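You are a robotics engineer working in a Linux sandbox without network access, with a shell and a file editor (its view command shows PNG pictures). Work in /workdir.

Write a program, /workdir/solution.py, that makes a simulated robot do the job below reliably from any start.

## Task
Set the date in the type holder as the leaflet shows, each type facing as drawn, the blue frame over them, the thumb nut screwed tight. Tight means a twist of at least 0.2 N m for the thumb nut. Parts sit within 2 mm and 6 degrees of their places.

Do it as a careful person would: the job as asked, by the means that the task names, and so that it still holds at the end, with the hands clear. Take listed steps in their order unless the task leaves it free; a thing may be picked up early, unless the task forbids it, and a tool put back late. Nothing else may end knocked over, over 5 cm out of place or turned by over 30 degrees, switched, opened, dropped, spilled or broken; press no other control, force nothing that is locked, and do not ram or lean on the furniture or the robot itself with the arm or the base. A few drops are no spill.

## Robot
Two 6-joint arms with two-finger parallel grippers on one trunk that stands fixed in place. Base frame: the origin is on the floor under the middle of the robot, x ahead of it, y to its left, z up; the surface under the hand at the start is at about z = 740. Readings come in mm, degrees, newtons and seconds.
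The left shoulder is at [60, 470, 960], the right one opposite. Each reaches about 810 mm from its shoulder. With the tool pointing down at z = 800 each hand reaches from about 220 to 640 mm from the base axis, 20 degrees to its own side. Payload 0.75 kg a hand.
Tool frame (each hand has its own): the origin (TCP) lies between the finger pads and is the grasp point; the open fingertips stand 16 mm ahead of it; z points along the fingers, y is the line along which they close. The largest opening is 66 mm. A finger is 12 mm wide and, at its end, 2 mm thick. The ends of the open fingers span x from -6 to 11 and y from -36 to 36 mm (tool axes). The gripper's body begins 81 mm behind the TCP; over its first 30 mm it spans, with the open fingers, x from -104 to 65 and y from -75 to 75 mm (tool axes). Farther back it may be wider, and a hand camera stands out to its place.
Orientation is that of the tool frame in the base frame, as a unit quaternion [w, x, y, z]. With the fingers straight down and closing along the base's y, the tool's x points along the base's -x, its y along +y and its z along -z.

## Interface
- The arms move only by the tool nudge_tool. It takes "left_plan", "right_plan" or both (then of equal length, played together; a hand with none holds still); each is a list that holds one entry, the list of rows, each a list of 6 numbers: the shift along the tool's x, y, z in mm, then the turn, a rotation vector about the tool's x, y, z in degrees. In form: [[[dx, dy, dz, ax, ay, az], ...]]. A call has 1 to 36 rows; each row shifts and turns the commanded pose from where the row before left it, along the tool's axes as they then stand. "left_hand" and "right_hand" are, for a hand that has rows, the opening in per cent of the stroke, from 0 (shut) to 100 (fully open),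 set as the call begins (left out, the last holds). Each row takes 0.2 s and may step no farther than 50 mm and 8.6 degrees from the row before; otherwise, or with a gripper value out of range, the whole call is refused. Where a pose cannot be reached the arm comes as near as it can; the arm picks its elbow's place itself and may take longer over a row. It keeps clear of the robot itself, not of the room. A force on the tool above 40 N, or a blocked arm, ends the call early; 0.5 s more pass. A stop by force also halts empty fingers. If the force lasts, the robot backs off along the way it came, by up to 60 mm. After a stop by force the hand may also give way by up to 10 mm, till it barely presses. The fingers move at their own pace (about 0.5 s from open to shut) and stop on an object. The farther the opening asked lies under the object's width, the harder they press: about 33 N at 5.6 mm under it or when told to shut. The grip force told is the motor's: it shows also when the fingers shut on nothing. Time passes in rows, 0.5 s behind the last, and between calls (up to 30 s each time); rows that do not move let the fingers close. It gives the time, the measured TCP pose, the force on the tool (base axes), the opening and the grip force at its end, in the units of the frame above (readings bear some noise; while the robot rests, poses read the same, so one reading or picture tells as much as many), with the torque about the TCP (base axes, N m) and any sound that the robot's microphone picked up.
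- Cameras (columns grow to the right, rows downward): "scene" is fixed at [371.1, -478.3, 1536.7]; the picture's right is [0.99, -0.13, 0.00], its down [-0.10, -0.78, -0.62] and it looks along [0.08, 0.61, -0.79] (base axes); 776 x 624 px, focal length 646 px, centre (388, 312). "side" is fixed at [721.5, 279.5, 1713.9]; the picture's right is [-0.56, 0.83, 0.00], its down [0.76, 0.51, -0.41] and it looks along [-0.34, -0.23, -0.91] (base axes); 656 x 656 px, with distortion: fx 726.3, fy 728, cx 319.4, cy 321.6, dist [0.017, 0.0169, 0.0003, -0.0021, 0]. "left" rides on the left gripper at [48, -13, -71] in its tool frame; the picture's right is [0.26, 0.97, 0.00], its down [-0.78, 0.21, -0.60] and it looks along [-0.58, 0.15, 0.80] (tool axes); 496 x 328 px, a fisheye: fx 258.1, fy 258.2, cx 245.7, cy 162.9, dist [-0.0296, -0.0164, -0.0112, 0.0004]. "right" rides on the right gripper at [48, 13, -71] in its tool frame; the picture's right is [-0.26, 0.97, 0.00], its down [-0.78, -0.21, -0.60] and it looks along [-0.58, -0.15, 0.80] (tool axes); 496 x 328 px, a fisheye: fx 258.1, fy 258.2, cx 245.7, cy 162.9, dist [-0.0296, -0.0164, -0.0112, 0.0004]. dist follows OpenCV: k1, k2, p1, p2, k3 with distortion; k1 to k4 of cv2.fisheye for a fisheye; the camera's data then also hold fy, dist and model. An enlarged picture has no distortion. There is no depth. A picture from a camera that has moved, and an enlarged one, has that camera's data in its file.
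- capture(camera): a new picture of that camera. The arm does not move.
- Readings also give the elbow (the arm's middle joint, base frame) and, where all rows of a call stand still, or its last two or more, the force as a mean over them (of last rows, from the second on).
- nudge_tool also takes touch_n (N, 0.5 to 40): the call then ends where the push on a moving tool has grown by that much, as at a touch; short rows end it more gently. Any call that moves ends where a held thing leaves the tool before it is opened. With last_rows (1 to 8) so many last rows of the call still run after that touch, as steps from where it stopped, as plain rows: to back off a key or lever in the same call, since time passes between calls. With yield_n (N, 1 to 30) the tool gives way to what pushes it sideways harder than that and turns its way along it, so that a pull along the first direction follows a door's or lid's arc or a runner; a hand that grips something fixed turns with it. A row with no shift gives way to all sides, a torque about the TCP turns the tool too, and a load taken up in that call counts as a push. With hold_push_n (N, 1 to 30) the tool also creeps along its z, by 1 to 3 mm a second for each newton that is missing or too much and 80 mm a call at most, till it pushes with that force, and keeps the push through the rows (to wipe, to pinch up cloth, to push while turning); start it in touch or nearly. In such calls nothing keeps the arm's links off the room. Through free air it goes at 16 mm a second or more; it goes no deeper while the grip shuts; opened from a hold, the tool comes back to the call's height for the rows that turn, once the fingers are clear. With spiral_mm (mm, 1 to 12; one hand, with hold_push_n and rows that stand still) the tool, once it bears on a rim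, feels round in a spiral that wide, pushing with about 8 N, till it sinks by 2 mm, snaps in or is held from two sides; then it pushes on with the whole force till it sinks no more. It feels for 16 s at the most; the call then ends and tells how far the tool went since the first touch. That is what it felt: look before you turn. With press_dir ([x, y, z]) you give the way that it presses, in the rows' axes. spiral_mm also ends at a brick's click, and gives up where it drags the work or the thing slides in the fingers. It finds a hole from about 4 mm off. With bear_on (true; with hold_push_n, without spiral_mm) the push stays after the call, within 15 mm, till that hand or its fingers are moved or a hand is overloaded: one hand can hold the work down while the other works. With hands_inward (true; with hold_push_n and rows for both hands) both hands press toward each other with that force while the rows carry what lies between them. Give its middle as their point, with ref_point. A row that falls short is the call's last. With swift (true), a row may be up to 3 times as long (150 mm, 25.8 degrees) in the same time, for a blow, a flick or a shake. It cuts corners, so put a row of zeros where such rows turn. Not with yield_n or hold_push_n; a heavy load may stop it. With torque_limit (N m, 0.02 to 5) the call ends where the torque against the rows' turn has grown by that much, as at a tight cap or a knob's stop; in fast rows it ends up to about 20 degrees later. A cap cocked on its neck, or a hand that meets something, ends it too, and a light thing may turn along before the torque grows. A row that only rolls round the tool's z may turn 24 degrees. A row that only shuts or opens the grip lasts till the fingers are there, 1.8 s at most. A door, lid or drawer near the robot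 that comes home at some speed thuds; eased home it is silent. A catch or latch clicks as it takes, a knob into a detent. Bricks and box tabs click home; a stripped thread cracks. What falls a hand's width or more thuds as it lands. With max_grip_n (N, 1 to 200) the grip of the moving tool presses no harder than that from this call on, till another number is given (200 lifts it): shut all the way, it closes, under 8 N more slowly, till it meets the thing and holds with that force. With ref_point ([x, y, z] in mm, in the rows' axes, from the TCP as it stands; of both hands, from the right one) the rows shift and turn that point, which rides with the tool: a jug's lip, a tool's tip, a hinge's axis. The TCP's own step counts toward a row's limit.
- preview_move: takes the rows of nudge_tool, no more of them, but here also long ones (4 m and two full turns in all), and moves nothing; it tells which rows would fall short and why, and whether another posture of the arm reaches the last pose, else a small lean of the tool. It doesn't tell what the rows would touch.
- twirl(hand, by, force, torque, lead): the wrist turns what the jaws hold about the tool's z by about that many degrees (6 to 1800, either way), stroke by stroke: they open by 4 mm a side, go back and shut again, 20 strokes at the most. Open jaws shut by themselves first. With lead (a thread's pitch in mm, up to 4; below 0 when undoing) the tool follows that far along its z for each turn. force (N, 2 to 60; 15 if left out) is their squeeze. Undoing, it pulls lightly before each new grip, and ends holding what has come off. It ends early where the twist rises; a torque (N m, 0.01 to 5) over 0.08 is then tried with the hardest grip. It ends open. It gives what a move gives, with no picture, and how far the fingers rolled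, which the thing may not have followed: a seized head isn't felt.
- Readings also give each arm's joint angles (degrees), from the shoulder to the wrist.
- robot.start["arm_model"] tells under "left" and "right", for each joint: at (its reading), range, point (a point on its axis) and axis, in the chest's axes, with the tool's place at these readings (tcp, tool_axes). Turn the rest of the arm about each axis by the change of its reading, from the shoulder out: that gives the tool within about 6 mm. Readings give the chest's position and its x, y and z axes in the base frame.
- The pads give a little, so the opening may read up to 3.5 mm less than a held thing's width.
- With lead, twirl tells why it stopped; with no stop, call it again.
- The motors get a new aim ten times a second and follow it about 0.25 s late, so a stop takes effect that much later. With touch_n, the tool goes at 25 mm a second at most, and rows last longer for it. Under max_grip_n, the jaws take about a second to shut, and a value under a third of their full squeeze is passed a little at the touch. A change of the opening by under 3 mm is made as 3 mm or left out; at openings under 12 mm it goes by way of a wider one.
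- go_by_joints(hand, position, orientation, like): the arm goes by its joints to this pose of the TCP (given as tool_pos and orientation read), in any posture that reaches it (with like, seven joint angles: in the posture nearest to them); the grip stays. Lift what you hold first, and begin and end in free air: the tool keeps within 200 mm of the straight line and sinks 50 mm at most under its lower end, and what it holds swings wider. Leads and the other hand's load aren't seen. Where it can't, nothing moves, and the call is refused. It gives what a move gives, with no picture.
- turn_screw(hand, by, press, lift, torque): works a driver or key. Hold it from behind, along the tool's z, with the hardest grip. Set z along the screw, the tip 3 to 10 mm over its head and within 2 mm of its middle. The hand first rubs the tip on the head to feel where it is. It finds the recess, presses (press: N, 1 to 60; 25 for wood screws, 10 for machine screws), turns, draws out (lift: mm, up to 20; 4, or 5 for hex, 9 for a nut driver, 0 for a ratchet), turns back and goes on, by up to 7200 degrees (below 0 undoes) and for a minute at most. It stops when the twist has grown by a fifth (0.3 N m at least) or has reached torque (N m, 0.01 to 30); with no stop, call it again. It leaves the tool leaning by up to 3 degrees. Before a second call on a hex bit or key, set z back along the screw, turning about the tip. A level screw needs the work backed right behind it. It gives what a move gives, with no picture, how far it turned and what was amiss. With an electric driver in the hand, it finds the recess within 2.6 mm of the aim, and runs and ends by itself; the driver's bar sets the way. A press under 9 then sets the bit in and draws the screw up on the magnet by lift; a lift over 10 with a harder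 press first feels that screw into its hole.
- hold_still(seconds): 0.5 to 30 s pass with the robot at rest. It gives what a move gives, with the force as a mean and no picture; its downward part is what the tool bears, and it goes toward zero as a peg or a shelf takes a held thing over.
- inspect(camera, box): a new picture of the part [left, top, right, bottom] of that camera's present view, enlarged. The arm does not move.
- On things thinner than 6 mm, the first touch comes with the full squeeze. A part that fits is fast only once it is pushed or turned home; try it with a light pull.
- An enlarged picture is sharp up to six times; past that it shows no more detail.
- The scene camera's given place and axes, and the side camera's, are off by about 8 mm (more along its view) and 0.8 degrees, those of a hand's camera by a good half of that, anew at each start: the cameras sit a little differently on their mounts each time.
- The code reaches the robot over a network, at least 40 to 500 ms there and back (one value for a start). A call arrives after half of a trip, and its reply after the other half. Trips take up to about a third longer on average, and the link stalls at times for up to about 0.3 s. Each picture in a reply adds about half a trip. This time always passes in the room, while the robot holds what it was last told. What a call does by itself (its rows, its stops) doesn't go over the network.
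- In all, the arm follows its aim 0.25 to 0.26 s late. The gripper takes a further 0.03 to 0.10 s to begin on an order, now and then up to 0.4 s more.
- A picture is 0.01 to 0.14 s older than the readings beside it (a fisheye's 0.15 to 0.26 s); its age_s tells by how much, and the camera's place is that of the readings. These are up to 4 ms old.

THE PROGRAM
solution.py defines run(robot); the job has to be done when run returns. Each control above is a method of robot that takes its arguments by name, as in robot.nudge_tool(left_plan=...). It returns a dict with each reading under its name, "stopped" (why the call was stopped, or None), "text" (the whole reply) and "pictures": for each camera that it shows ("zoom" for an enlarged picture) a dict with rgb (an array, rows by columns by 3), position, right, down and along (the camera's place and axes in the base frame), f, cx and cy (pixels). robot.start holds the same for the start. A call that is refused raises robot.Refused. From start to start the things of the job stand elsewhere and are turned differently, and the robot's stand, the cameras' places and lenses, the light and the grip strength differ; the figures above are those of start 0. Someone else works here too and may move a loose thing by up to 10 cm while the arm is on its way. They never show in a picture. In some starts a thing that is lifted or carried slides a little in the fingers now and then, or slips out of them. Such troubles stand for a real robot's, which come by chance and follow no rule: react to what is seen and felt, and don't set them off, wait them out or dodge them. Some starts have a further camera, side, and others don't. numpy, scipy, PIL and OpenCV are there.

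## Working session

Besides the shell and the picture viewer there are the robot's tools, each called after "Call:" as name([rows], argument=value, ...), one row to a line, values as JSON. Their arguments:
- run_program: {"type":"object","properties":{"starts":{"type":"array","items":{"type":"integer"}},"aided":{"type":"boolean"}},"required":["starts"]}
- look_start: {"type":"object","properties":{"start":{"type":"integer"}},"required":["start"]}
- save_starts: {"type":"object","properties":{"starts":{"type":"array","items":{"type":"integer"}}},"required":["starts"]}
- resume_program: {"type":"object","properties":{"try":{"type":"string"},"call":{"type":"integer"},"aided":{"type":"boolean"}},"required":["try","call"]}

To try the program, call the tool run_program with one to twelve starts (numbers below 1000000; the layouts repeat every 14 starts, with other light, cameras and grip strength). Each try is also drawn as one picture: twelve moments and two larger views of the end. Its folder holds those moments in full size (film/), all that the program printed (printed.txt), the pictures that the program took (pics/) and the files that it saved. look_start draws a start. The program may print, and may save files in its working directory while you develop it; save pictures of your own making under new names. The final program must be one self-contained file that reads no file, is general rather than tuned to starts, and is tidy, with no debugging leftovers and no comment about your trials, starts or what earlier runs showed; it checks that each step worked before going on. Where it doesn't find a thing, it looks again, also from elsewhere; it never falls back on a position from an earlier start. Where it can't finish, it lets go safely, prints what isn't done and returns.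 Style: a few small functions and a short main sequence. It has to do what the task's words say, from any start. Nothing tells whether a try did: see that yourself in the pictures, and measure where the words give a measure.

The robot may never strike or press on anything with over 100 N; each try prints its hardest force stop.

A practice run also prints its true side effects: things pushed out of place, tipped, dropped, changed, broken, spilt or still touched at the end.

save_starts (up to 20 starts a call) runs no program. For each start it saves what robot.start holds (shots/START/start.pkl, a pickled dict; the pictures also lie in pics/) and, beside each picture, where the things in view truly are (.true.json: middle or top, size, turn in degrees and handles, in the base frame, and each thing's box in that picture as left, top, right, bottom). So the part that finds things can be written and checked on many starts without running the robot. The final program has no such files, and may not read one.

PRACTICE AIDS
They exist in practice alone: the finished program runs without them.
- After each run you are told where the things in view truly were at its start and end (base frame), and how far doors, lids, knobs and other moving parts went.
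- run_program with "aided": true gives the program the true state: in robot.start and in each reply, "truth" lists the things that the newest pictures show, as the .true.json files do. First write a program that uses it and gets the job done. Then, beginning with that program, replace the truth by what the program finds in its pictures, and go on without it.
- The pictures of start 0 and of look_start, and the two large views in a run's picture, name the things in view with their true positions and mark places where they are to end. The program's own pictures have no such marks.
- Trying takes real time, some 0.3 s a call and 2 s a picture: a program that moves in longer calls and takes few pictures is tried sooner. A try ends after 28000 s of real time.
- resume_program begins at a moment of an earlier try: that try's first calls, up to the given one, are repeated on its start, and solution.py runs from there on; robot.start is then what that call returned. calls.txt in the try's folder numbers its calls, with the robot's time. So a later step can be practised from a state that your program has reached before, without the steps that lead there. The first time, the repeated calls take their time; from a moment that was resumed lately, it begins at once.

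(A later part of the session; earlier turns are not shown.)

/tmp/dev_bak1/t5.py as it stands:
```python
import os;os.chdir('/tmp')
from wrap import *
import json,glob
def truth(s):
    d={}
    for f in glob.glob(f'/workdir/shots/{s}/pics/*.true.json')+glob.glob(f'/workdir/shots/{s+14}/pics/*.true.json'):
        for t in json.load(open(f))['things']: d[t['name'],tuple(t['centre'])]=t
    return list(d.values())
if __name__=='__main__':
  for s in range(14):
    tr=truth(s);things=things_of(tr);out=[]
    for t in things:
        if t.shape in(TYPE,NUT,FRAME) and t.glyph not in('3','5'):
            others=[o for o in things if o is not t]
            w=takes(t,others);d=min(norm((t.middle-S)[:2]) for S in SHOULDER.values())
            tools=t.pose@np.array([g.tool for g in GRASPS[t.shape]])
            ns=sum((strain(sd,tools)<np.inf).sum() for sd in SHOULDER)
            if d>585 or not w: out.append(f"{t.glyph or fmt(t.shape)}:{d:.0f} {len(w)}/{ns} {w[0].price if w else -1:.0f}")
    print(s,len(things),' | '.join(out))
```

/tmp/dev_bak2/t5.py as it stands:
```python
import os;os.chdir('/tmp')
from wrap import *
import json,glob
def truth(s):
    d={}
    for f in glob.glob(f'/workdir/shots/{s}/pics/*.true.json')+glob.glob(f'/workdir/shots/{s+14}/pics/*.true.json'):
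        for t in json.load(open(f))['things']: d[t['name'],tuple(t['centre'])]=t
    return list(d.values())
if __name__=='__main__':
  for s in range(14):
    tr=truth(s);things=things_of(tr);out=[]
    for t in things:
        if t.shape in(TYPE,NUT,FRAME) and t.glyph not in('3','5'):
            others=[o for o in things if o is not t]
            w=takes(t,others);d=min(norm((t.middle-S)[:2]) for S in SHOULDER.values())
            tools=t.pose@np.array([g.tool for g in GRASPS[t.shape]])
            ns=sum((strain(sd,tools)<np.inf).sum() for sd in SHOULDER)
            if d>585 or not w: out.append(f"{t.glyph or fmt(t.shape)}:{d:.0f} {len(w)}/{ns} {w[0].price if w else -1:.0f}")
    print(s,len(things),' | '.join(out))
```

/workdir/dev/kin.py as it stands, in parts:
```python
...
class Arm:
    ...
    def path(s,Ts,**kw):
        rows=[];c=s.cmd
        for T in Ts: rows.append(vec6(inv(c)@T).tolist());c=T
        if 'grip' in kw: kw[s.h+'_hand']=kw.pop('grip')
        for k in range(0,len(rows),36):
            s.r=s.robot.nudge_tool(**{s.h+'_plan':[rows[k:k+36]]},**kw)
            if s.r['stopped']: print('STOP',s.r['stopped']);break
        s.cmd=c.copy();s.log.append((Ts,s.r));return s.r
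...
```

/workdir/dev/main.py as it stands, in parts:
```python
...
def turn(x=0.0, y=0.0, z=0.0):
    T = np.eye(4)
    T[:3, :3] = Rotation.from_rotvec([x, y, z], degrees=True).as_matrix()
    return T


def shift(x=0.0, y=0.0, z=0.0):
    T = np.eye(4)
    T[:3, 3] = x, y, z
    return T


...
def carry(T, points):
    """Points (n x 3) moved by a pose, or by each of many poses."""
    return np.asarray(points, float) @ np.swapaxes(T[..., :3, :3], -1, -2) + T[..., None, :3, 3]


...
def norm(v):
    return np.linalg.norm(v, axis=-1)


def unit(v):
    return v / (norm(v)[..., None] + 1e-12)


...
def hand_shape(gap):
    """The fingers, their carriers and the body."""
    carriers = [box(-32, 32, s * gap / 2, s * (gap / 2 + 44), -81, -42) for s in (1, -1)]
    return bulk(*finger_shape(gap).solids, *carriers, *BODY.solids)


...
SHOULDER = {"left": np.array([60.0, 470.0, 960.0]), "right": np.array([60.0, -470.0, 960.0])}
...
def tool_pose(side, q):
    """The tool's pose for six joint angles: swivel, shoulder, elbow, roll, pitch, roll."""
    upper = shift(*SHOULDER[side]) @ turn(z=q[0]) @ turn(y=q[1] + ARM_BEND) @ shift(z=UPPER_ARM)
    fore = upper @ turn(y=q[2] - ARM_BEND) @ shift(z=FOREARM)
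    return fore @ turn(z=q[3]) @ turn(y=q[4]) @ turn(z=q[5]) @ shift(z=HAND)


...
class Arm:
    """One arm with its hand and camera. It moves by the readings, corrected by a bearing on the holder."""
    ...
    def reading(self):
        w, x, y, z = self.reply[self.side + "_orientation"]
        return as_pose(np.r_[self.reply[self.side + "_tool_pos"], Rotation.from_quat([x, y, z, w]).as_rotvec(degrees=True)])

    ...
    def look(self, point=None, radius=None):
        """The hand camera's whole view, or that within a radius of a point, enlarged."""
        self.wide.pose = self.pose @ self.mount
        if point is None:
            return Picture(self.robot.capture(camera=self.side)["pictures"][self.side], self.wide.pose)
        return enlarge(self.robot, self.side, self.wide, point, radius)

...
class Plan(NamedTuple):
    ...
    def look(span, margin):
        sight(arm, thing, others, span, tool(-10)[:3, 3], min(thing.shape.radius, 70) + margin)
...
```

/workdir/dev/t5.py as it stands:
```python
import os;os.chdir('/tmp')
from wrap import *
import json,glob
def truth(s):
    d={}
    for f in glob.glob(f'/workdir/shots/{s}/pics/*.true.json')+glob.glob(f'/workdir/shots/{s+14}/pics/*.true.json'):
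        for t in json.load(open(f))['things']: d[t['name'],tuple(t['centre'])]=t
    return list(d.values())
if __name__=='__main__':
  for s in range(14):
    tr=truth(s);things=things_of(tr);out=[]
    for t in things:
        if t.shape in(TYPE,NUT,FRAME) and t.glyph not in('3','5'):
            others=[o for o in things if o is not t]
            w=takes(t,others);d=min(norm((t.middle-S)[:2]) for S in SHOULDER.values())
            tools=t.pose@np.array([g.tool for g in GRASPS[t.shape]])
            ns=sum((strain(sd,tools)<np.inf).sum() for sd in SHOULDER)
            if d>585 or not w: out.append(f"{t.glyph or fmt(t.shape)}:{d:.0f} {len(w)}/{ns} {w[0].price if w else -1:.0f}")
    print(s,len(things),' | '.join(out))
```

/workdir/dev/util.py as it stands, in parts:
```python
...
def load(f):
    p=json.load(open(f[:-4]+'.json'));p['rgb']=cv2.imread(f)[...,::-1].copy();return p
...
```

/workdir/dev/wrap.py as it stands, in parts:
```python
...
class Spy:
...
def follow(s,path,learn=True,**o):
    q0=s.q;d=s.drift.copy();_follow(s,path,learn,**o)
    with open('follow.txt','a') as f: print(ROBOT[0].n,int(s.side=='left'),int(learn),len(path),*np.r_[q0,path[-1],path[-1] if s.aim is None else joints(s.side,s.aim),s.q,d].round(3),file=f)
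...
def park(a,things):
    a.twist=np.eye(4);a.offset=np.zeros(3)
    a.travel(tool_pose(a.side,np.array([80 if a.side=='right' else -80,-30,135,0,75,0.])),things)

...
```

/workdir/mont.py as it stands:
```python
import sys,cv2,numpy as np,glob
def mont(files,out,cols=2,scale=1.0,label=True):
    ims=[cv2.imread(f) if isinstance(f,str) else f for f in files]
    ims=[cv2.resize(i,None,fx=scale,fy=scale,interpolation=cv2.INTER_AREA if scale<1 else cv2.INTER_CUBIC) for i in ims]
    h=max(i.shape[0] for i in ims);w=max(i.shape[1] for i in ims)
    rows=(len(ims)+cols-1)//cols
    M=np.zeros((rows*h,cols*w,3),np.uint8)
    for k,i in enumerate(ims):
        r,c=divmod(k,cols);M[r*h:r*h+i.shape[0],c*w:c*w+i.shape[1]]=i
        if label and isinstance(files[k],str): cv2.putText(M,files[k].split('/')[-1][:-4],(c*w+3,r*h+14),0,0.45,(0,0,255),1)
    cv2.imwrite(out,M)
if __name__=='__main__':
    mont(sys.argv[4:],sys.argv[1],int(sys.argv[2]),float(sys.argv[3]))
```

```bash
cd /workdir; awk '/^\[364\] DONE/,/^\[449\] DONE/' runs/060_start164/log.txt | cut -c1-170 | grep -v "None None"; echo; grep -B12 -A3 "force on the tool" runs/060_start166/log.txt | cut -c1-200 | head -50
```

```text
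[364] DONE 3
[369] LOOK right [ 420. -260.  940.    0.  180.    0.]
[371] examine 152 shape 0.95 None [445.6 160.7 733.   -1.   -0.7 178.2]
[375] sight 153 right shape 0.98 gap 66.00 in tool [-75.2 -47.7 144.8]
[375] BEARING right 0.98 65.69 40.00 163.17 [ 68.4 -18.8  -3.3] [-0.5  2.8 -7.1]
[377] examine 154 LEAFLET 0.79 None [764.6  40.9 731.2  -0.3  -0.5 -72.8]
[378] examine 155 BOARD 0.72 None [ 537.9 -161.1  713.1   -0.1   -2.7   92.2]
[386] LOOK right [ 420. -260.  940.    0.  180.    0.]
[388] examine 162 TYPE 1.28 3 [ 611.3 -171.   743.2    0.4   -0.6  -94.1]
[389] examine 163 TYPE 1.27 K [ 680.  -296.4  735.    -0.4   -0.    28.6]
[392] examine 166 NUT 0.95 None [526.6  25.5 737.    0.5   0.1  10.3]
[395] LOOK left [420. 260. 940.   0. 180.   0.]
[397] examine 167 TYPE 0.87 7 [415.5 144.  748.5  -4.6   3.3 179.4]
[398] examine 168 TYPE 1.04 1 [440.1 145.8 751.6  -1.6   0.9 177.9]
[399] examine 169 TYPE 1.12 2 [394.  147.1 754.1  -1.2   8.  177.3]
[400] examine 170 TYPE 1.17 5 [515.3 -98.  748.6   0.3  -1.5 -93.2]
[403] LOOK right [400. -40. 940.   0. 180.   0.]
[405] examine 171 TYPE 1.22 2 [ 351.4  -70.4  731.2    0.2    2.  -146.7]
[406] examine 172 TYPE 1.03 1 [465.2 149.3 750.9   0.6  -0.8 176.8]
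[407] examine 173 TYPE 1.30 5 [538.5 -94.6 740.7  -0.    1.5 -94.1]
[410] LOOK right [ 300. -380.  940.    0.  180.    0.]
[412] examine 174 TYPE 1.27 2 [ 381.1  -80.1  729.3    0.    -2.7 -146.9]
[413] examine 175 TYPE 1.23 K [ 689.1 -304.4  735.5   -0.1   -0.5   28.8]
[416] LOOK left [300. 120. 940.   0. 180.   0.]
[418] examine 176 shape 0.96 None [453.  145.4 741.7  -2.6  -3.4 177.6]
[419] examine 177 TYPE 1.30 2 [ 340.3  -75.7  738.4    1.8    0.2 -147.1]
[421] MOVE 3 fit TYPE 2 [393.9 148.3 768.2] left 31.23 0.00 19.30 [-19.6   0.   12.    0.    0.    0. ]
[424] sight 178 left TYPE 0.92 gap 41.90 in tool [  7.7  -2.5 103.5] moved [ 5.5  0.6 -0.7  0.   0.  -0.3]
[426] sight 179 left TYPE 0.91 gap 41.90 in tool [ 2.5 -1.1 59.7] moved [-0.4  0.2 -0.2  0.  -0.   0.6]
[430] sight 180 left TYPE 0.89 gap 34.10 in tool [ 0.6 -0.4 36.7] moved [-0.3  0.1  0.2 -0.   0.   0.3]
[432] grip 19.20 19.30 [ 0.6 -0.   0.3  0.2 -0.1 -0.2]
[435] load 181 left TYPE 0.98 gap 19.20 in tool [ 0.3  0.1 33.6]
[435] sight 182 left shape 0.92 gap 19.20 in tool [-29.8  -6.2  89.5] moved [-11.7   6.    0.2   0.   -0.    0.4]
[437] load 183 left TYPE 0.88 gap 19.20 in tool [ 1.1  0.3 38.6]
[437] SLID [-0.4  0.1  5.1 -0.1  4.9 -0.3]
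[437] sight 184 left shape 0.84 gap 19.20 in tool [-19.1   0.5  80.8] moved [-0.4 -0.3  0.1 -0.  -0.  -0.1]
[437] hover 36 [-0.6 -0.  -5.8  0.2  4.6  0.3]
[439] load 185 left TYPE 0.89 gap 19.20 in tool [ 1.2  0.1 38.3]
[439] sight 186 left shape 0.86 gap 19.20 in tool [-14.9   2.1  88.1] moved [-0.4 -0.5  0.9 -0.   0.  -0.1]
[439] hover 36 [-0.1 -1.5  0.6 -0.2  0.2 -0.4]
[442] load 187 left TYPE 0.89 gap 19.20 in tool [ 1.6 -0.2 37. ]
[442] sight 188 left shape 0.84 gap 19.20 in tool [-16.6   0.1  66.6] moved [ 0.3  0.2  0.1  0.   0.  -0. ]
[442] hover 14 [-0.7 -0.2  2.1 -0.4 -0.1 -0.2]
[444] press 7.22 [ 0.2  0.4  7.2  0.2  0.2 -0. ]
[445] press 0.93 [ 0.1  0.2  0.9  0.1 -0.1  0.1]
[449] sight 189 left shape 0.87 gap 28.20 in tool [-16.5  -2.1  81.2] moved [ 0.  -0.2 -0.1 -0.  -0.   0. ]
[449] sight 190 left TYPE 0.94 gap 28.20 in tool [ 2.3 -1.6 66.9] moved [ 0.2 -0.2  0.9  0.   0.   0.4]
[449] DONE 4

[20] examine 12 NUT 0.96 None [471.1 226.5 728.    0.5  -0.1 -10.5]
[23] sight 13 left shape 1.00 gap 66.00 in tool [-51.6 -47.8 129.4]
[23] BEARING left 1.00 26.75 0.00 112.18 [-16.9  21.7   1.9] [-0.3  1.1 -1.8]
[26] examine 14 TYPE 1.12 3 [ 569.6 -288.5  729.3    1.8    1.1  -89.1]
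[29] sight 15 right shape 0.99 gap 66.00 in tool [-23.   53.3 134.5]
[29] BEARING right 0.99 32.75 20.00 112.18 [-14.5  26.9   1.4] [-0.5 -2.1 -0.6]
[32] MOVE 0 set_down TYPE 2 [594.3  47.4 754.5] left 57.06 40.00 15.40 [430. 160. 740.   0.   0. 180.]
[35] sight 16 left TYPE 0.89 gap 38.00 in tool [11.4  0.2 90.3] moved [ 2.9 -0.7  2.  -0.   0.  -0.4]
[37] sight 17 left TYPE 0.85 gap 38.00 in tool [ 8.3  0.9 51.2] moved [ 1.3  0.8 -0.6 -0.2  1.6  0.2]
[42] sight 18 left TYPE 0.95 gap 29.90 in tool [ 9.1  1.6 26.3] moved [ 0.4  0.5  1.2  0.  -0.2  0.1]
[51] grip 15.40 15.40 [-2.1 -0.2 -1.   0.1 -0.1 -0.2]
[54] load 19 left TYPE 0.78 gap 15.40 in tool [13.3  0.  25.8]
[58] REPLY nudge_tool stopped in row 14 (left hand): the force on the tool passed its limit at 40 N (the readings are from after the stop); the commanded pose is now the measured one
[58] FAILED the left arm was stopped: stopped in row 14 (left hand): the force on the tool passed its limit at 40 N (the readings are from after the stop); the commanded pose is now the measured one
[64] load 20 left TYPE 0.81 gap 15.40 in tool [12.6 -0.4 22.6]
[64] SLID [-1.4  0.1 -2.6  2.1  3.8 -0.7]
[66] set down 7 2.43
```

```bash
cd /workdir/dev; cat > t13.py <<'E'
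from s0 import *
seen={}
for f in sorted(glob.glob('/workdir/runs/*_start*/pics/000_scene.json')+glob.glob('/workdir/shots/*/pics/000_scene.json')):
    s=int(f.split('start')[1].split('/')[0]) if 'runs' in f else int(f.split('/')[3])
    seen.setdefault(s,np.array(json.load(open(f))['position']))
W=np.array([(x,y,TABLE+15) for x in range(270,660,20) for y in range(-440,421,20)],float)
def hidden(side,q,eye):
    T=tool_pose(side,q);el=(shift(*SHOULDER[side])@turn(z=q[0])@turn(y=q[1]+ARM_BEND)@shift(z=UPPER_ARM))[:3,3]
    wr=carry(T,[(0,0,-HAND)])[0]
    C=np.vstack([np.linspace(SHOULDER[side],el,8),np.linspace(el,wr,8),np.linspace(wr,T[:3,3],5)]);R=np.r_[[45]*7,[65]*9,[95]*4,50]
    d=norm(np.cross(unit(W-eye)[:,None],C-eye))
    return (d<R).any(1).mean()
P=[(-30,135,0,75,0),(0,125,0,55,0),(25,100,0,20,0),(45,70,0,10,0)]
for p in P: T=tool_pose('right',[0,*p]);print(p,T[:3,3]-[60,-470,0],carry(T,[(0,0,-HAND)])[0]-[60,-470,0])
SW=(80,105,130,165,-80,-120,-165)
for s,eye in sorted(seen.items(),key=lambda e:e[1][0]):
    for side,k in (('left',-1),('right',1)):
        h=hidden(side,[k*80,*P[0]],eye)
        if h>0.03: print(s,eye.round(),side,' | '.join(' '.join(f'{100*hidden(side,[k*a,*p],eye):2.0f}' for a in SW) for p in P))
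E
./py t13.py
```

```text
(-30, 135, 0, 75, 0) [191.8   0.  972.3] [ 191.8    0.  1172.1]
(0, 125, 0, 55, 0) [305.7   0.  888.1] [ 305.7    0.  1087.9]
(25, 100, 0, 20, 0) [541.5   0.  870.8] [ 426.9    0.  1034.4]
(45, 70, 0, 10, 0) [690.1   0.  888.3] [ 526.4    0.  1002.9]
164 [-270.  415. 1414.] left 52 70 68 20 16  9  1 | 63 75 51 18  0  0  0 | 77 79 56 13  0  0  0 | 76 44  4  0  0  0  0
104 [-247. 1029. 1556.] left 60 63 63 61 97 57 56 | 37 31 27 26 79 53 32 | 27 12  2  0 45 18  0 | 22  2  0  0 14  0  0
122 [-220.  514. 1922.] left 17  6  3  6  7 14 11 | 20  6  3  1  0  0  0 | 17  0  0  0  0  0  0 | 17  0  0  0  0  0  0
171 [-191. -987. 1535.] right 55 62 62 58 97 49 51 | 29 23 19 18 85 46 23 | 20  7  0  0 47 11  0 | 16  0  0  0 12  0  0
115 [-168. -930. 2217.] right  5  3  6  8  1  5  9 |  5  0  0  0  2  0  0 |  5  0  0  0  0  0  0 |  7  0  0  0  0  0  0
5 [ -84. -143. 1476.] right 17  4  0  0  0  0  0 | 28  0  0  0  0  0  0 | 40  1  0  0  0  0  0 | 43  0  0  0  0  0  0
132 [ -16. 1131. 1588.] left  7 14 24 25 25  4 17 |  5  0  0  0 23  0  0 |  4  0  0  0 17  0  0 |  2  0  0  0  3  0  0
157 [  -7. -810. 1847.] right  4  1  5 10  0  4 10 |  3  0  0  0  0  0  0 |  4  0  0  0  0  0  0 |  4  0  0  0  0  0  0
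73 [  29.  424. 1625.] left  6  0  0  0  0  7  5 |  6  0  0  0  0  0  0 |  7  0  0  0  0  0  0 |  7  0  0  0  0  0  0
146 [  42.  553. 1652.] left  4  0  1  8  0  5 13 |  3  0  0  0  0  0  0 |  4  0  0  0  0  0  0 |  5  0  0  0  0  0  0
65 [ 114.  687. 1414.] left  3  0 27 53  0  3 35 |  3  0  0  0  0  0  0 |  3  0  0  0  0  0  0 |  2  0  0  0  0  0  0
```

```bash
cd /workdir/dev; cat > t14.py <<'E'
exec(open('t13.py').read().split('P=[')[0])
rng=np.random.default_rng(0);E=[]
while len(E)<300:
    a=rng.uniform(95,180);el=np.radians(rng.uniform(31,55));d=rng.uniform(1000,1600)
    E.append(np.array([450,rng.uniform(-80,80),760])+d*np.array([np.cos(el)*np.cos(np.radians(a)),-np.cos(el)*np.sin(np.radians(a)),np.sin(el)]))
E+=[e*[1,-np.sign(e[1]),1] for e in seen.values() if e[0]<100]
P=[(-30,135,0,75,0),(15,105,0,15,0),(30,85,0,15,0),(-45,150,0,75,0)]
for p in P: T=tool_pose('right',[0,*p]);print(p,T[:3,3]-[60,-470,0],carry(T,[(0,0,-HAND)])[0]-[60,-470,0],carry(T,hand_shape(66).corners)[:,2].min())
C=[(a,*p) for p in P for a in (80,110,125,140,165,-70,-100,-130,-165) if not (a==80 and p!=P[0])]
H=np.array([[hidden('right',c,e) for e in E] for c in C]);best=H[0].copy();print('default',best.mean(),(best>.1).mean())
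for allowed in (lambda c:c[1]<0 or 0<c[0],lambda c:c[1]<0 or 0<c[0] and c[1]<20,lambda c:True):
  best=H[0].copy()
  for _ in range(5):
    k=min((k for k in range(len(C)) if allowed(C[k])),key=lambda k:np.minimum(best,H[k]).mean());best=np.minimum(best,H[k]);print(C[k],round(best.mean(),3),round((best>.1).mean(),3),round(best.max(),2),(best[300:]*100).round())
  print()
E
./py t14.py
```

```text
(-30, 135, 0, 75, 0) [191.8   0.  972.3] [ 191.8    0.  1172.1] 956.3230234248149
(15, 105, 0, 15, 0) [536.7   0.  942.9] [ 395.4    0.  1084.2] 926.7035039649534
(30, 85, 0, 15, 0) [626.9   0.  934.6] [ 473.8    0.  1063. ] 918.9534041269767
(-45, 150, 0, 75, 0) [120.1   0.  937.1] [ 120.1    0.  1136.9] 921.0786714867805
default 0.2780144694533762 0.707395498392283
(165, 30, 85, 0, 15, 0) 0.026 0.08 0.68 [0. 0. 0. 0. 0. 0. 0. 0. 0. 6. 0.]
(-130, -30, 135, 0, 75, 0) 0.014 0.058 0.34 [0. 0. 0. 0. 0. 0. 0. 0. 0. 6. 0.]
(-165, -30, 135, 0, 75, 0) 0.013 0.051 0.34 [0. 0. 0. 0. 0. 0. 0. 0. 0. 4. 0.]
(-70, -30, 135, 0, 75, 0) 0.013 0.051 0.3 [0. 0. 0. 0. 0. 0. 0. 0. 0. 4. 0.]
(-100, -30, 135, 0, 75, 0) 0.013 0.051 0.3 [0. 0. 0. 0. 0. 0. 0. 0. 0. 4. 0.]

(165, 15, 105, 0, 15, 0) 0.053 0.161 0.71 [ 0.  4.  0.  0.  0.  0.  0.  0.  0. 24.  0.]
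(-130, -30, 135, 0, 75, 0) 0.03 0.119 0.39 [ 0.  4.  0.  0.  0.  0.  0.  0.  0. 10.  0.]
(-165, -30, 135, 0, 75, 0) 0.028 0.106 0.39 [0. 4. 0. 0. 0. 0. 0. 0. 0. 4. 0.]
(-70, -30, 135, 0, 75, 0) 0.027 0.106 0.39 [0. 4. 0. 0. 0. 0. 0. 0. 0. 4. 0.]
(-165, -45, 150, 0, 75, 0) 0.027 0.106 0.39 [0. 4. 0. 0. 0. 0. 0. 0. 0. 4. 0.]

(-130, 30, 85, 0, 15, 0) 0.006 0.023 0.26 [0. 3. 0. 0. 0. 0. 0. 0. 0. 0. 0.]
(-165, 30, 85, 0, 15, 0) 0.003 0.01 0.17 [0. 0. 0. 0. 0. 0. 0. 0. 0. 0. 0.]
(-100, 30, 85, 0, 15, 0) 0.003 0.003 0.14 [0. 0. 0. 0. 0. 0. 0. 0. 0. 0. 0.]
(165, 30, 85, 0, 15, 0) 0.003 0.003 0.14 [0. 0. 0. 0. 0. 0. 0. 0. 0. 0. 0.]
(80, -30, 135, 0, 75, 0) 0.003 0.003 0.14 [0. 0. 0. 0. 0. 0. 0. 0. 0. 0. 0.]
```

```bash
cd /workdir; cat > solution.py <<'E'
import sys;sys.path.insert(0,'/workdir/dev')
from wrap import *
def run(robot):
    robot=Spy(robot);A=[Arm(robot,k) for k in SHOULDER]
    for a in A: a.park([])
    a=A[1];a.follow(list(np.linspace(a.q,[150,-30,115,0,25,0],20)[1:]))
    cv2.imwrite('back.png',a.look().rgb[::-1,::-1,::-1]);print(a.q,a.reading[:3,3])
E
python3 mont.py v/a.png 3 0.6 runs/060_start165/pics/000_scene.png runs/060_start163/pics/000_scene.png shots/6/pics/000_scene.png shots/7/pics/000_scene.png shots/8/pics/000_scene.png shots/15/pics/000_scene.png
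```

```text
(no output)
```

Call:
run_program(starts=[164,171,104,122,5,132], aided=true)

```text
start 164: the program ran to its end; ended at 15 s after 6 calls; force stops 0; side effects: none; picture: runs/061_start164/film.png
truly, at the start (base frame, mm): type holder middle [418.0, 161.0, 761.0], turned -179.0 degrees; figure one type middle [410.0, -216.0, 755.0], turned -26.0 degrees; letter kay type middle [611.0, -264.0, 755.0], turned 32.0 degrees; figure two type middle [391.0, 65.0, 755.0], turned 106.0 degrees; figure seven type middle [474.0, -290.0, 755.0], turned -112.0 degrees; figure two type middle [289.0, -66.0, 755.0], turned -143.0 degrees; blue clamp frame middle [536.0, 398.0, 758.0], turned -77.0 degrees; thumb nut middle [440.0, 47.0, 746.0], turned -106.0 degrees; figure five type middle [476.0, -76.0, 763.0], turned -90.0 degrees; type board middle [505.0, -145.0, 744.0], turned -90.0 degrees; figure three type middle [534.0, -145.0, 763.0], turned -90.0 degrees; date type leaflet middle [743.0, 38.0, 873.0], turned -72.0 degrees
truly, at the end (base frame, mm): type holder middle [418.0, 161.0, 761.0], turned -179.0 degrees; figure one type middle [410.0, -216.0, 755.0], turned -26.0 degrees; letter kay type middle [611.0, -264.0, 755.0], turned 32.0 degrees; figure two type middle [391.0, 65.0, 755.0], turned 106.0 degrees; figure seven type middle [474.0, -290.0, 755.0], turned -112.0 degrees; figure two type middle [289.0, -66.0, 755.0], turned -143.0 degrees; blue clamp frame middle [536.0, 398.0, 758.0], turned -77.0 degrees; thumb nut middle [440.0, 47.0, 746.0], turned -106.0 degrees
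[150.1 -29.1 115.7  -0.4  25.2   0.4] [-278.9 -274.  1194.5]

start 171: the program ran to its end; ended at 15 s after 6 calls; force stops 0; side effects: none; picture: runs/061_start171/film.png
truly, at the start (base frame, mm): type holder middle [338.0, 169.0, 761.0], turned 61.0 degrees; figure one type middle [621.0, -396.0, 755.0], turned -112.0 degrees; letter kay type middle [419.0, -416.0, 755.0], turned -76.0 degrees; figure two type middle [391.0, -262.0, 755.0], turned -138.0 degrees; figure seven type middle [554.0, -157.0, 755.0], turned -73.0 degrees; figure two type middle [454.0, -370.0, 763.0], turned -28.0 degrees; blue clamp frame middle [576.0, 237.0, 758.0], turned -100.0 degrees; thumb nut middle [508.0, -12.0, 746.0], turned 127.0 degrees; frame rest middle [576.0, 237.0, 748.0], turned -100.0 degrees; figure five type middle [456.0, -220.0, 763.0], turned -84.0 degrees; blue dosing cup middle [515.0, 470.0, 758.0], turned -90.0 degrees; figure three type middle [521.0, -282.0, 763.0], turned -84.0 degrees; type board middle [492.0, -285.0, 744.0], turned -84.0 degrees; blue dosing cup middle [440.0, 515.0, 758.0], turned -90.0 degrees; steel hopper middle [625.0, 450.0, 786.0], turned -90.0 degrees; blue dosing cup middle [440.0, 590.0, 758.0], turned -90.0 degrees
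truly, at the end (base frame, mm): type holder middle [338.0, 169.0, 761.0], turned 61.0 degrees; figure one type middle [621.0, -396.0, 755.0], turned -112.0 degrees; letter kay type middle [419.0, -416.0, 755.0], turned -76.0 degrees; figure two type middle [391.0, -262.0, 755.0], turned -138.0 degrees; figure seven type middle [554.0, -157.0, 755.0], turned -73.0 degrees; figure two type middle [454.0, -370.0, 763.0], turned -28.0 degrees; blue clamp frame middle [576.0, 237.0, 758.0], turned -100.0 degrees; thumb nut middle [508.0, -12.0, 746.0], turned 127.0 degrees
[150.  -28.8 115.4  -0.2  25.5   0.5] [-279.7 -273.4 1195. ]

start 104: the program ran to its end; ended at 15 s after 6 calls; force stops 0; side effects: none; picture: runs/061_start104/film.png
truly, at the start (base frame, mm): type holder middle [417.0, 153.0, 761.0], turned -178.0 degrees; figure one type middle [438.0, 33.0, 755.0], turned -66.0 degrees; letter kay type middle [297.0, -36.0, 755.0], turned -87.0 degrees; figure two type middle [616.0, -165.0, 755.0], turned -132.0 degrees; figure seven type middle [336.0, -131.0, 755.0], turned -86.0 degrees; figure two type middle [553.0, 19.0, 755.0], turned 106.0 degrees; blue clamp frame middle [440.0, 383.0, 758.0], turned -96.0 degrees; thumb nut middle [512.0, 89.0, 746.0], turned 104.0 degrees; figure five type middle [476.0, -126.0, 763.0], turned -90.0 degrees; type board middle [505.0, -195.0, 744.0], turned -90.0 degrees; figure three type middle [534.0, -195.0, 763.0], turned -90.0 degrees; frame rest middle [440.0, 383.0, 748.0], turned -96.0 degrees
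truly, at the end (base frame, mm): type holder middle [417.0, 153.0, 761.0], turned -178.0 degrees; figure one type middle [438.0, 33.0, 755.0], turned -66.0 degrees; letter kay type middle [297.0, -36.0, 755.0], turned -87.0 degrees; figure two type middle [616.0, -165.0, 755.0], turned -132.0 degrees; figure seven type middle [336.0, -131.0, 755.0], turned -86.0 degrees; figure two type middle [553.0, 19.0, 755.0], turned 106.0 degrees; blue clamp frame middle [440.0, 383.0, 758.0], turned -96.0 degrees; thumb nut middle [512.0, 89.0, 746.0], turned 104.0 degrees; frame rest middle [440.0, 383.0, 748.0], turned -96.0 degrees
[150.2 -28.6 115.3  -1.   25.1   0.5] [-281.3 -272.9 1195.5]

start 122: the program ran to its end; ended at 16 s after 6 calls; force stops 0; side effects: none; picture: runs/061_start122/film.png
truly, at the start (base frame, mm): type holder middle [418.0, 161.0, 761.0], turned -179.0 degrees; figure one type middle [410.0, -216.0, 755.0], turned -26.0 degrees; letter kay type middle [611.0, -264.0, 755.0], turned 32.0 degrees; figure two type middle [391.0, 65.0, 755.0], turned 106.0 degrees; figure seven type middle [474.0, -290.0, 755.0], turned -112.0 degrees; figure two type middle [289.0, -66.0, 755.0], turned -143.0 degrees; blue clamp frame middle [536.0, 398.0, 758.0], turned -77.0 degrees; thumb nut middle [440.0, 47.0, 746.0], turned -106.0 degrees; figure five type middle [476.0, -76.0, 763.0], turned -90.0 degrees; type board middle [505.0, -145.0, 744.0], turned -90.0 degrees; figure three type middle [534.0, -145.0, 763.0], turned -90.0 degrees; frame rest middle [536.0, 398.0, 748.0], turned -77.0 degrees
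truly, at the end (base frame, mm): type holder middle [418.0, 161.0, 761.0], turned -179.0 degrees; figure one type middle [410.0, -216.0, 755.0], turned -26.0 degrees; letter kay type middle [611.0, -264.0, 755.0], turned 32.0 degrees; figure two type middle [391.0, 65.0, 755.0], turned 106.0 degrees; figure seven type middle [474.0, -290.0, 755.0], turned -112.0 degrees; figure two type middle [289.0, -66.0, 755.0], turned -143.0 degrees; blue clamp frame middle [536.0, 398.0, 758.0], turned -77.0 degrees; thumb nut middle [440.0, 47.0, 746.0], turned -106.0 degrees
[150.5 -28.8 114.9  -1.1  25.6   1.7] [-281.1 -275.  1198.5]

start 5: the program ran to its end; ended at 16 s after 6 calls; force stops 0; side effects: none; picture: runs/061_start5/film.png
truly, at the start (base frame, mm): type holder middle [485.0, 165.0, 761.0], turned -89.0 degrees; figure one type middle [610.0, 65.0, 755.0], turned 35.0 degrees; letter kay type middle [458.0, -165.0, 755.0], turned -150.0 degrees; figure two type middle [345.0, -30.0, 755.0], turned -138.0 degrees; figure seven type middle [562.0, 134.0, 755.0], turned 158.0 degrees; figure two type middle [647.0, -184.0, 755.0], turned 3.0 degrees; blue clamp frame middle [582.0, 358.0, 758.0], turned -104.0 degrees; thumb nut middle [382.0, 151.0, 746.0], turned 63.0 degrees; frame rest middle [582.0, 358.0, 748.0], turned -104.0 degrees; figure five type middle [526.0, -76.0, 763.0], turned -90.0 degrees; type board middle [555.0, -145.0, 744.0], turned -90.0 degrees; figure three type middle [584.0, -145.0, 763.0], turned -90.0 degrees; blue dosing cup middle [565.0, 620.0, 758.0], turned -90.0 degrees; steel hopper middle [675.0, 600.0, 786.0], turned -90.0 degrees; blue dosing cup middle [490.0, 665.0, 758.0], turned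 -90.0 degrees; date type leaflet middle [807.0, 155.0, 873.0], turned -108.0 degrees
truly, at the end (base frame, mm): type holder middle [485.0, 165.0, 761.0], turned -89.0 degrees; figure one type middle [610.0, 65.0, 755.0], turned 35.0 degrees; letter kay type middle [458.0, -165.0, 755.0], turned -150.0 degrees; figure two type middle [345.0, -30.0, 755.0], turned -138.0 degrees; figure seven type middle [562.0, 134.0, 755.0], turned 158.0 degrees; figure two type middle [647.0, -184.0, 755.0], turned 3.0 degrees; blue clamp frame middle [582.0, 358.0, 758.0], turned -104.0 degrees; thumb nut middle [382.0, 151.0, 746.0], turned 63.0 degrees
[150.  -28.9 115.1   0.   25.8   0.4] [-279.5 -274.1 1196.9]

start 132: the program ran to its end; ended at 15 s after 6 calls; force stops 0; side effects: none; picture: runs/061_start132/film.png
truly, at the start (base frame, mm): type holder middle [418.0, 153.0, 761.0], turned -178.0 degrees; figure one type middle [438.0, 33.0, 755.0], turned -66.0 degrees; letter kay type middle [297.0, -36.0, 755.0], turned -87.0 degrees; figure two type middle [616.0, -165.0, 755.0], turned -132.0 degrees; figure seven type middle [336.0, -131.0, 755.0], turned -86.0 degrees; figure two type middle [553.0, 19.0, 755.0], turned 106.0 degrees; blue clamp frame middle [440.0, 383.0, 758.0], turned -96.0 degrees; thumb nut middle [512.0, 88.0, 746.0], turned 104.0 degrees; figure five type middle [476.0, -126.0, 763.0], turned -90.0 degrees; frame rest middle [440.0, 383.0, 748.0], turned -96.0 degrees; type board middle [505.0, -195.0, 744.0], turned -90.0 degrees; figure three type middle [534.0, -195.0, 763.0], turned -90.0 degrees; blue dosing cup middle [515.0, 570.0, 758.0], turned -90.0 degrees; blue dosing cup middle [440.0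, 615.0, 758.0], turned -90.0 degrees; steel hopper middle [625.0, 550.0, 786.0], turned -90.0 degrees
truly, at the end (base frame, mm): type holder middle [418.0, 153.0, 761.0], turned -178.0 degrees; figure one type middle [438.0, 33.0, 755.0], turned -66.0 degrees; letter kay type middle [297.0, -36.0, 755.0], turned -87.0 degrees; figure two type middle [616.0, -165.0, 755.0], turned -132.0 degrees; figure seven type middle [336.0, -131.0, 755.0], turned -86.0 degrees; figure two type middle [553.0, 19.0, 755.0], turned 106.0 degrees; blue clamp frame middle [440.0, 383.0, 758.0], turned -96.0 degrees; thumb nut middle [512.0, 88.0, 746.0], turned 104.0 degrees; frame rest middle [440.0, 383.0, 748.0], turned -96.0 degrees
[150.1 -29.1 115.8  -0.5  25.2   0.2] [-279.  -274.2 1193.9]
```

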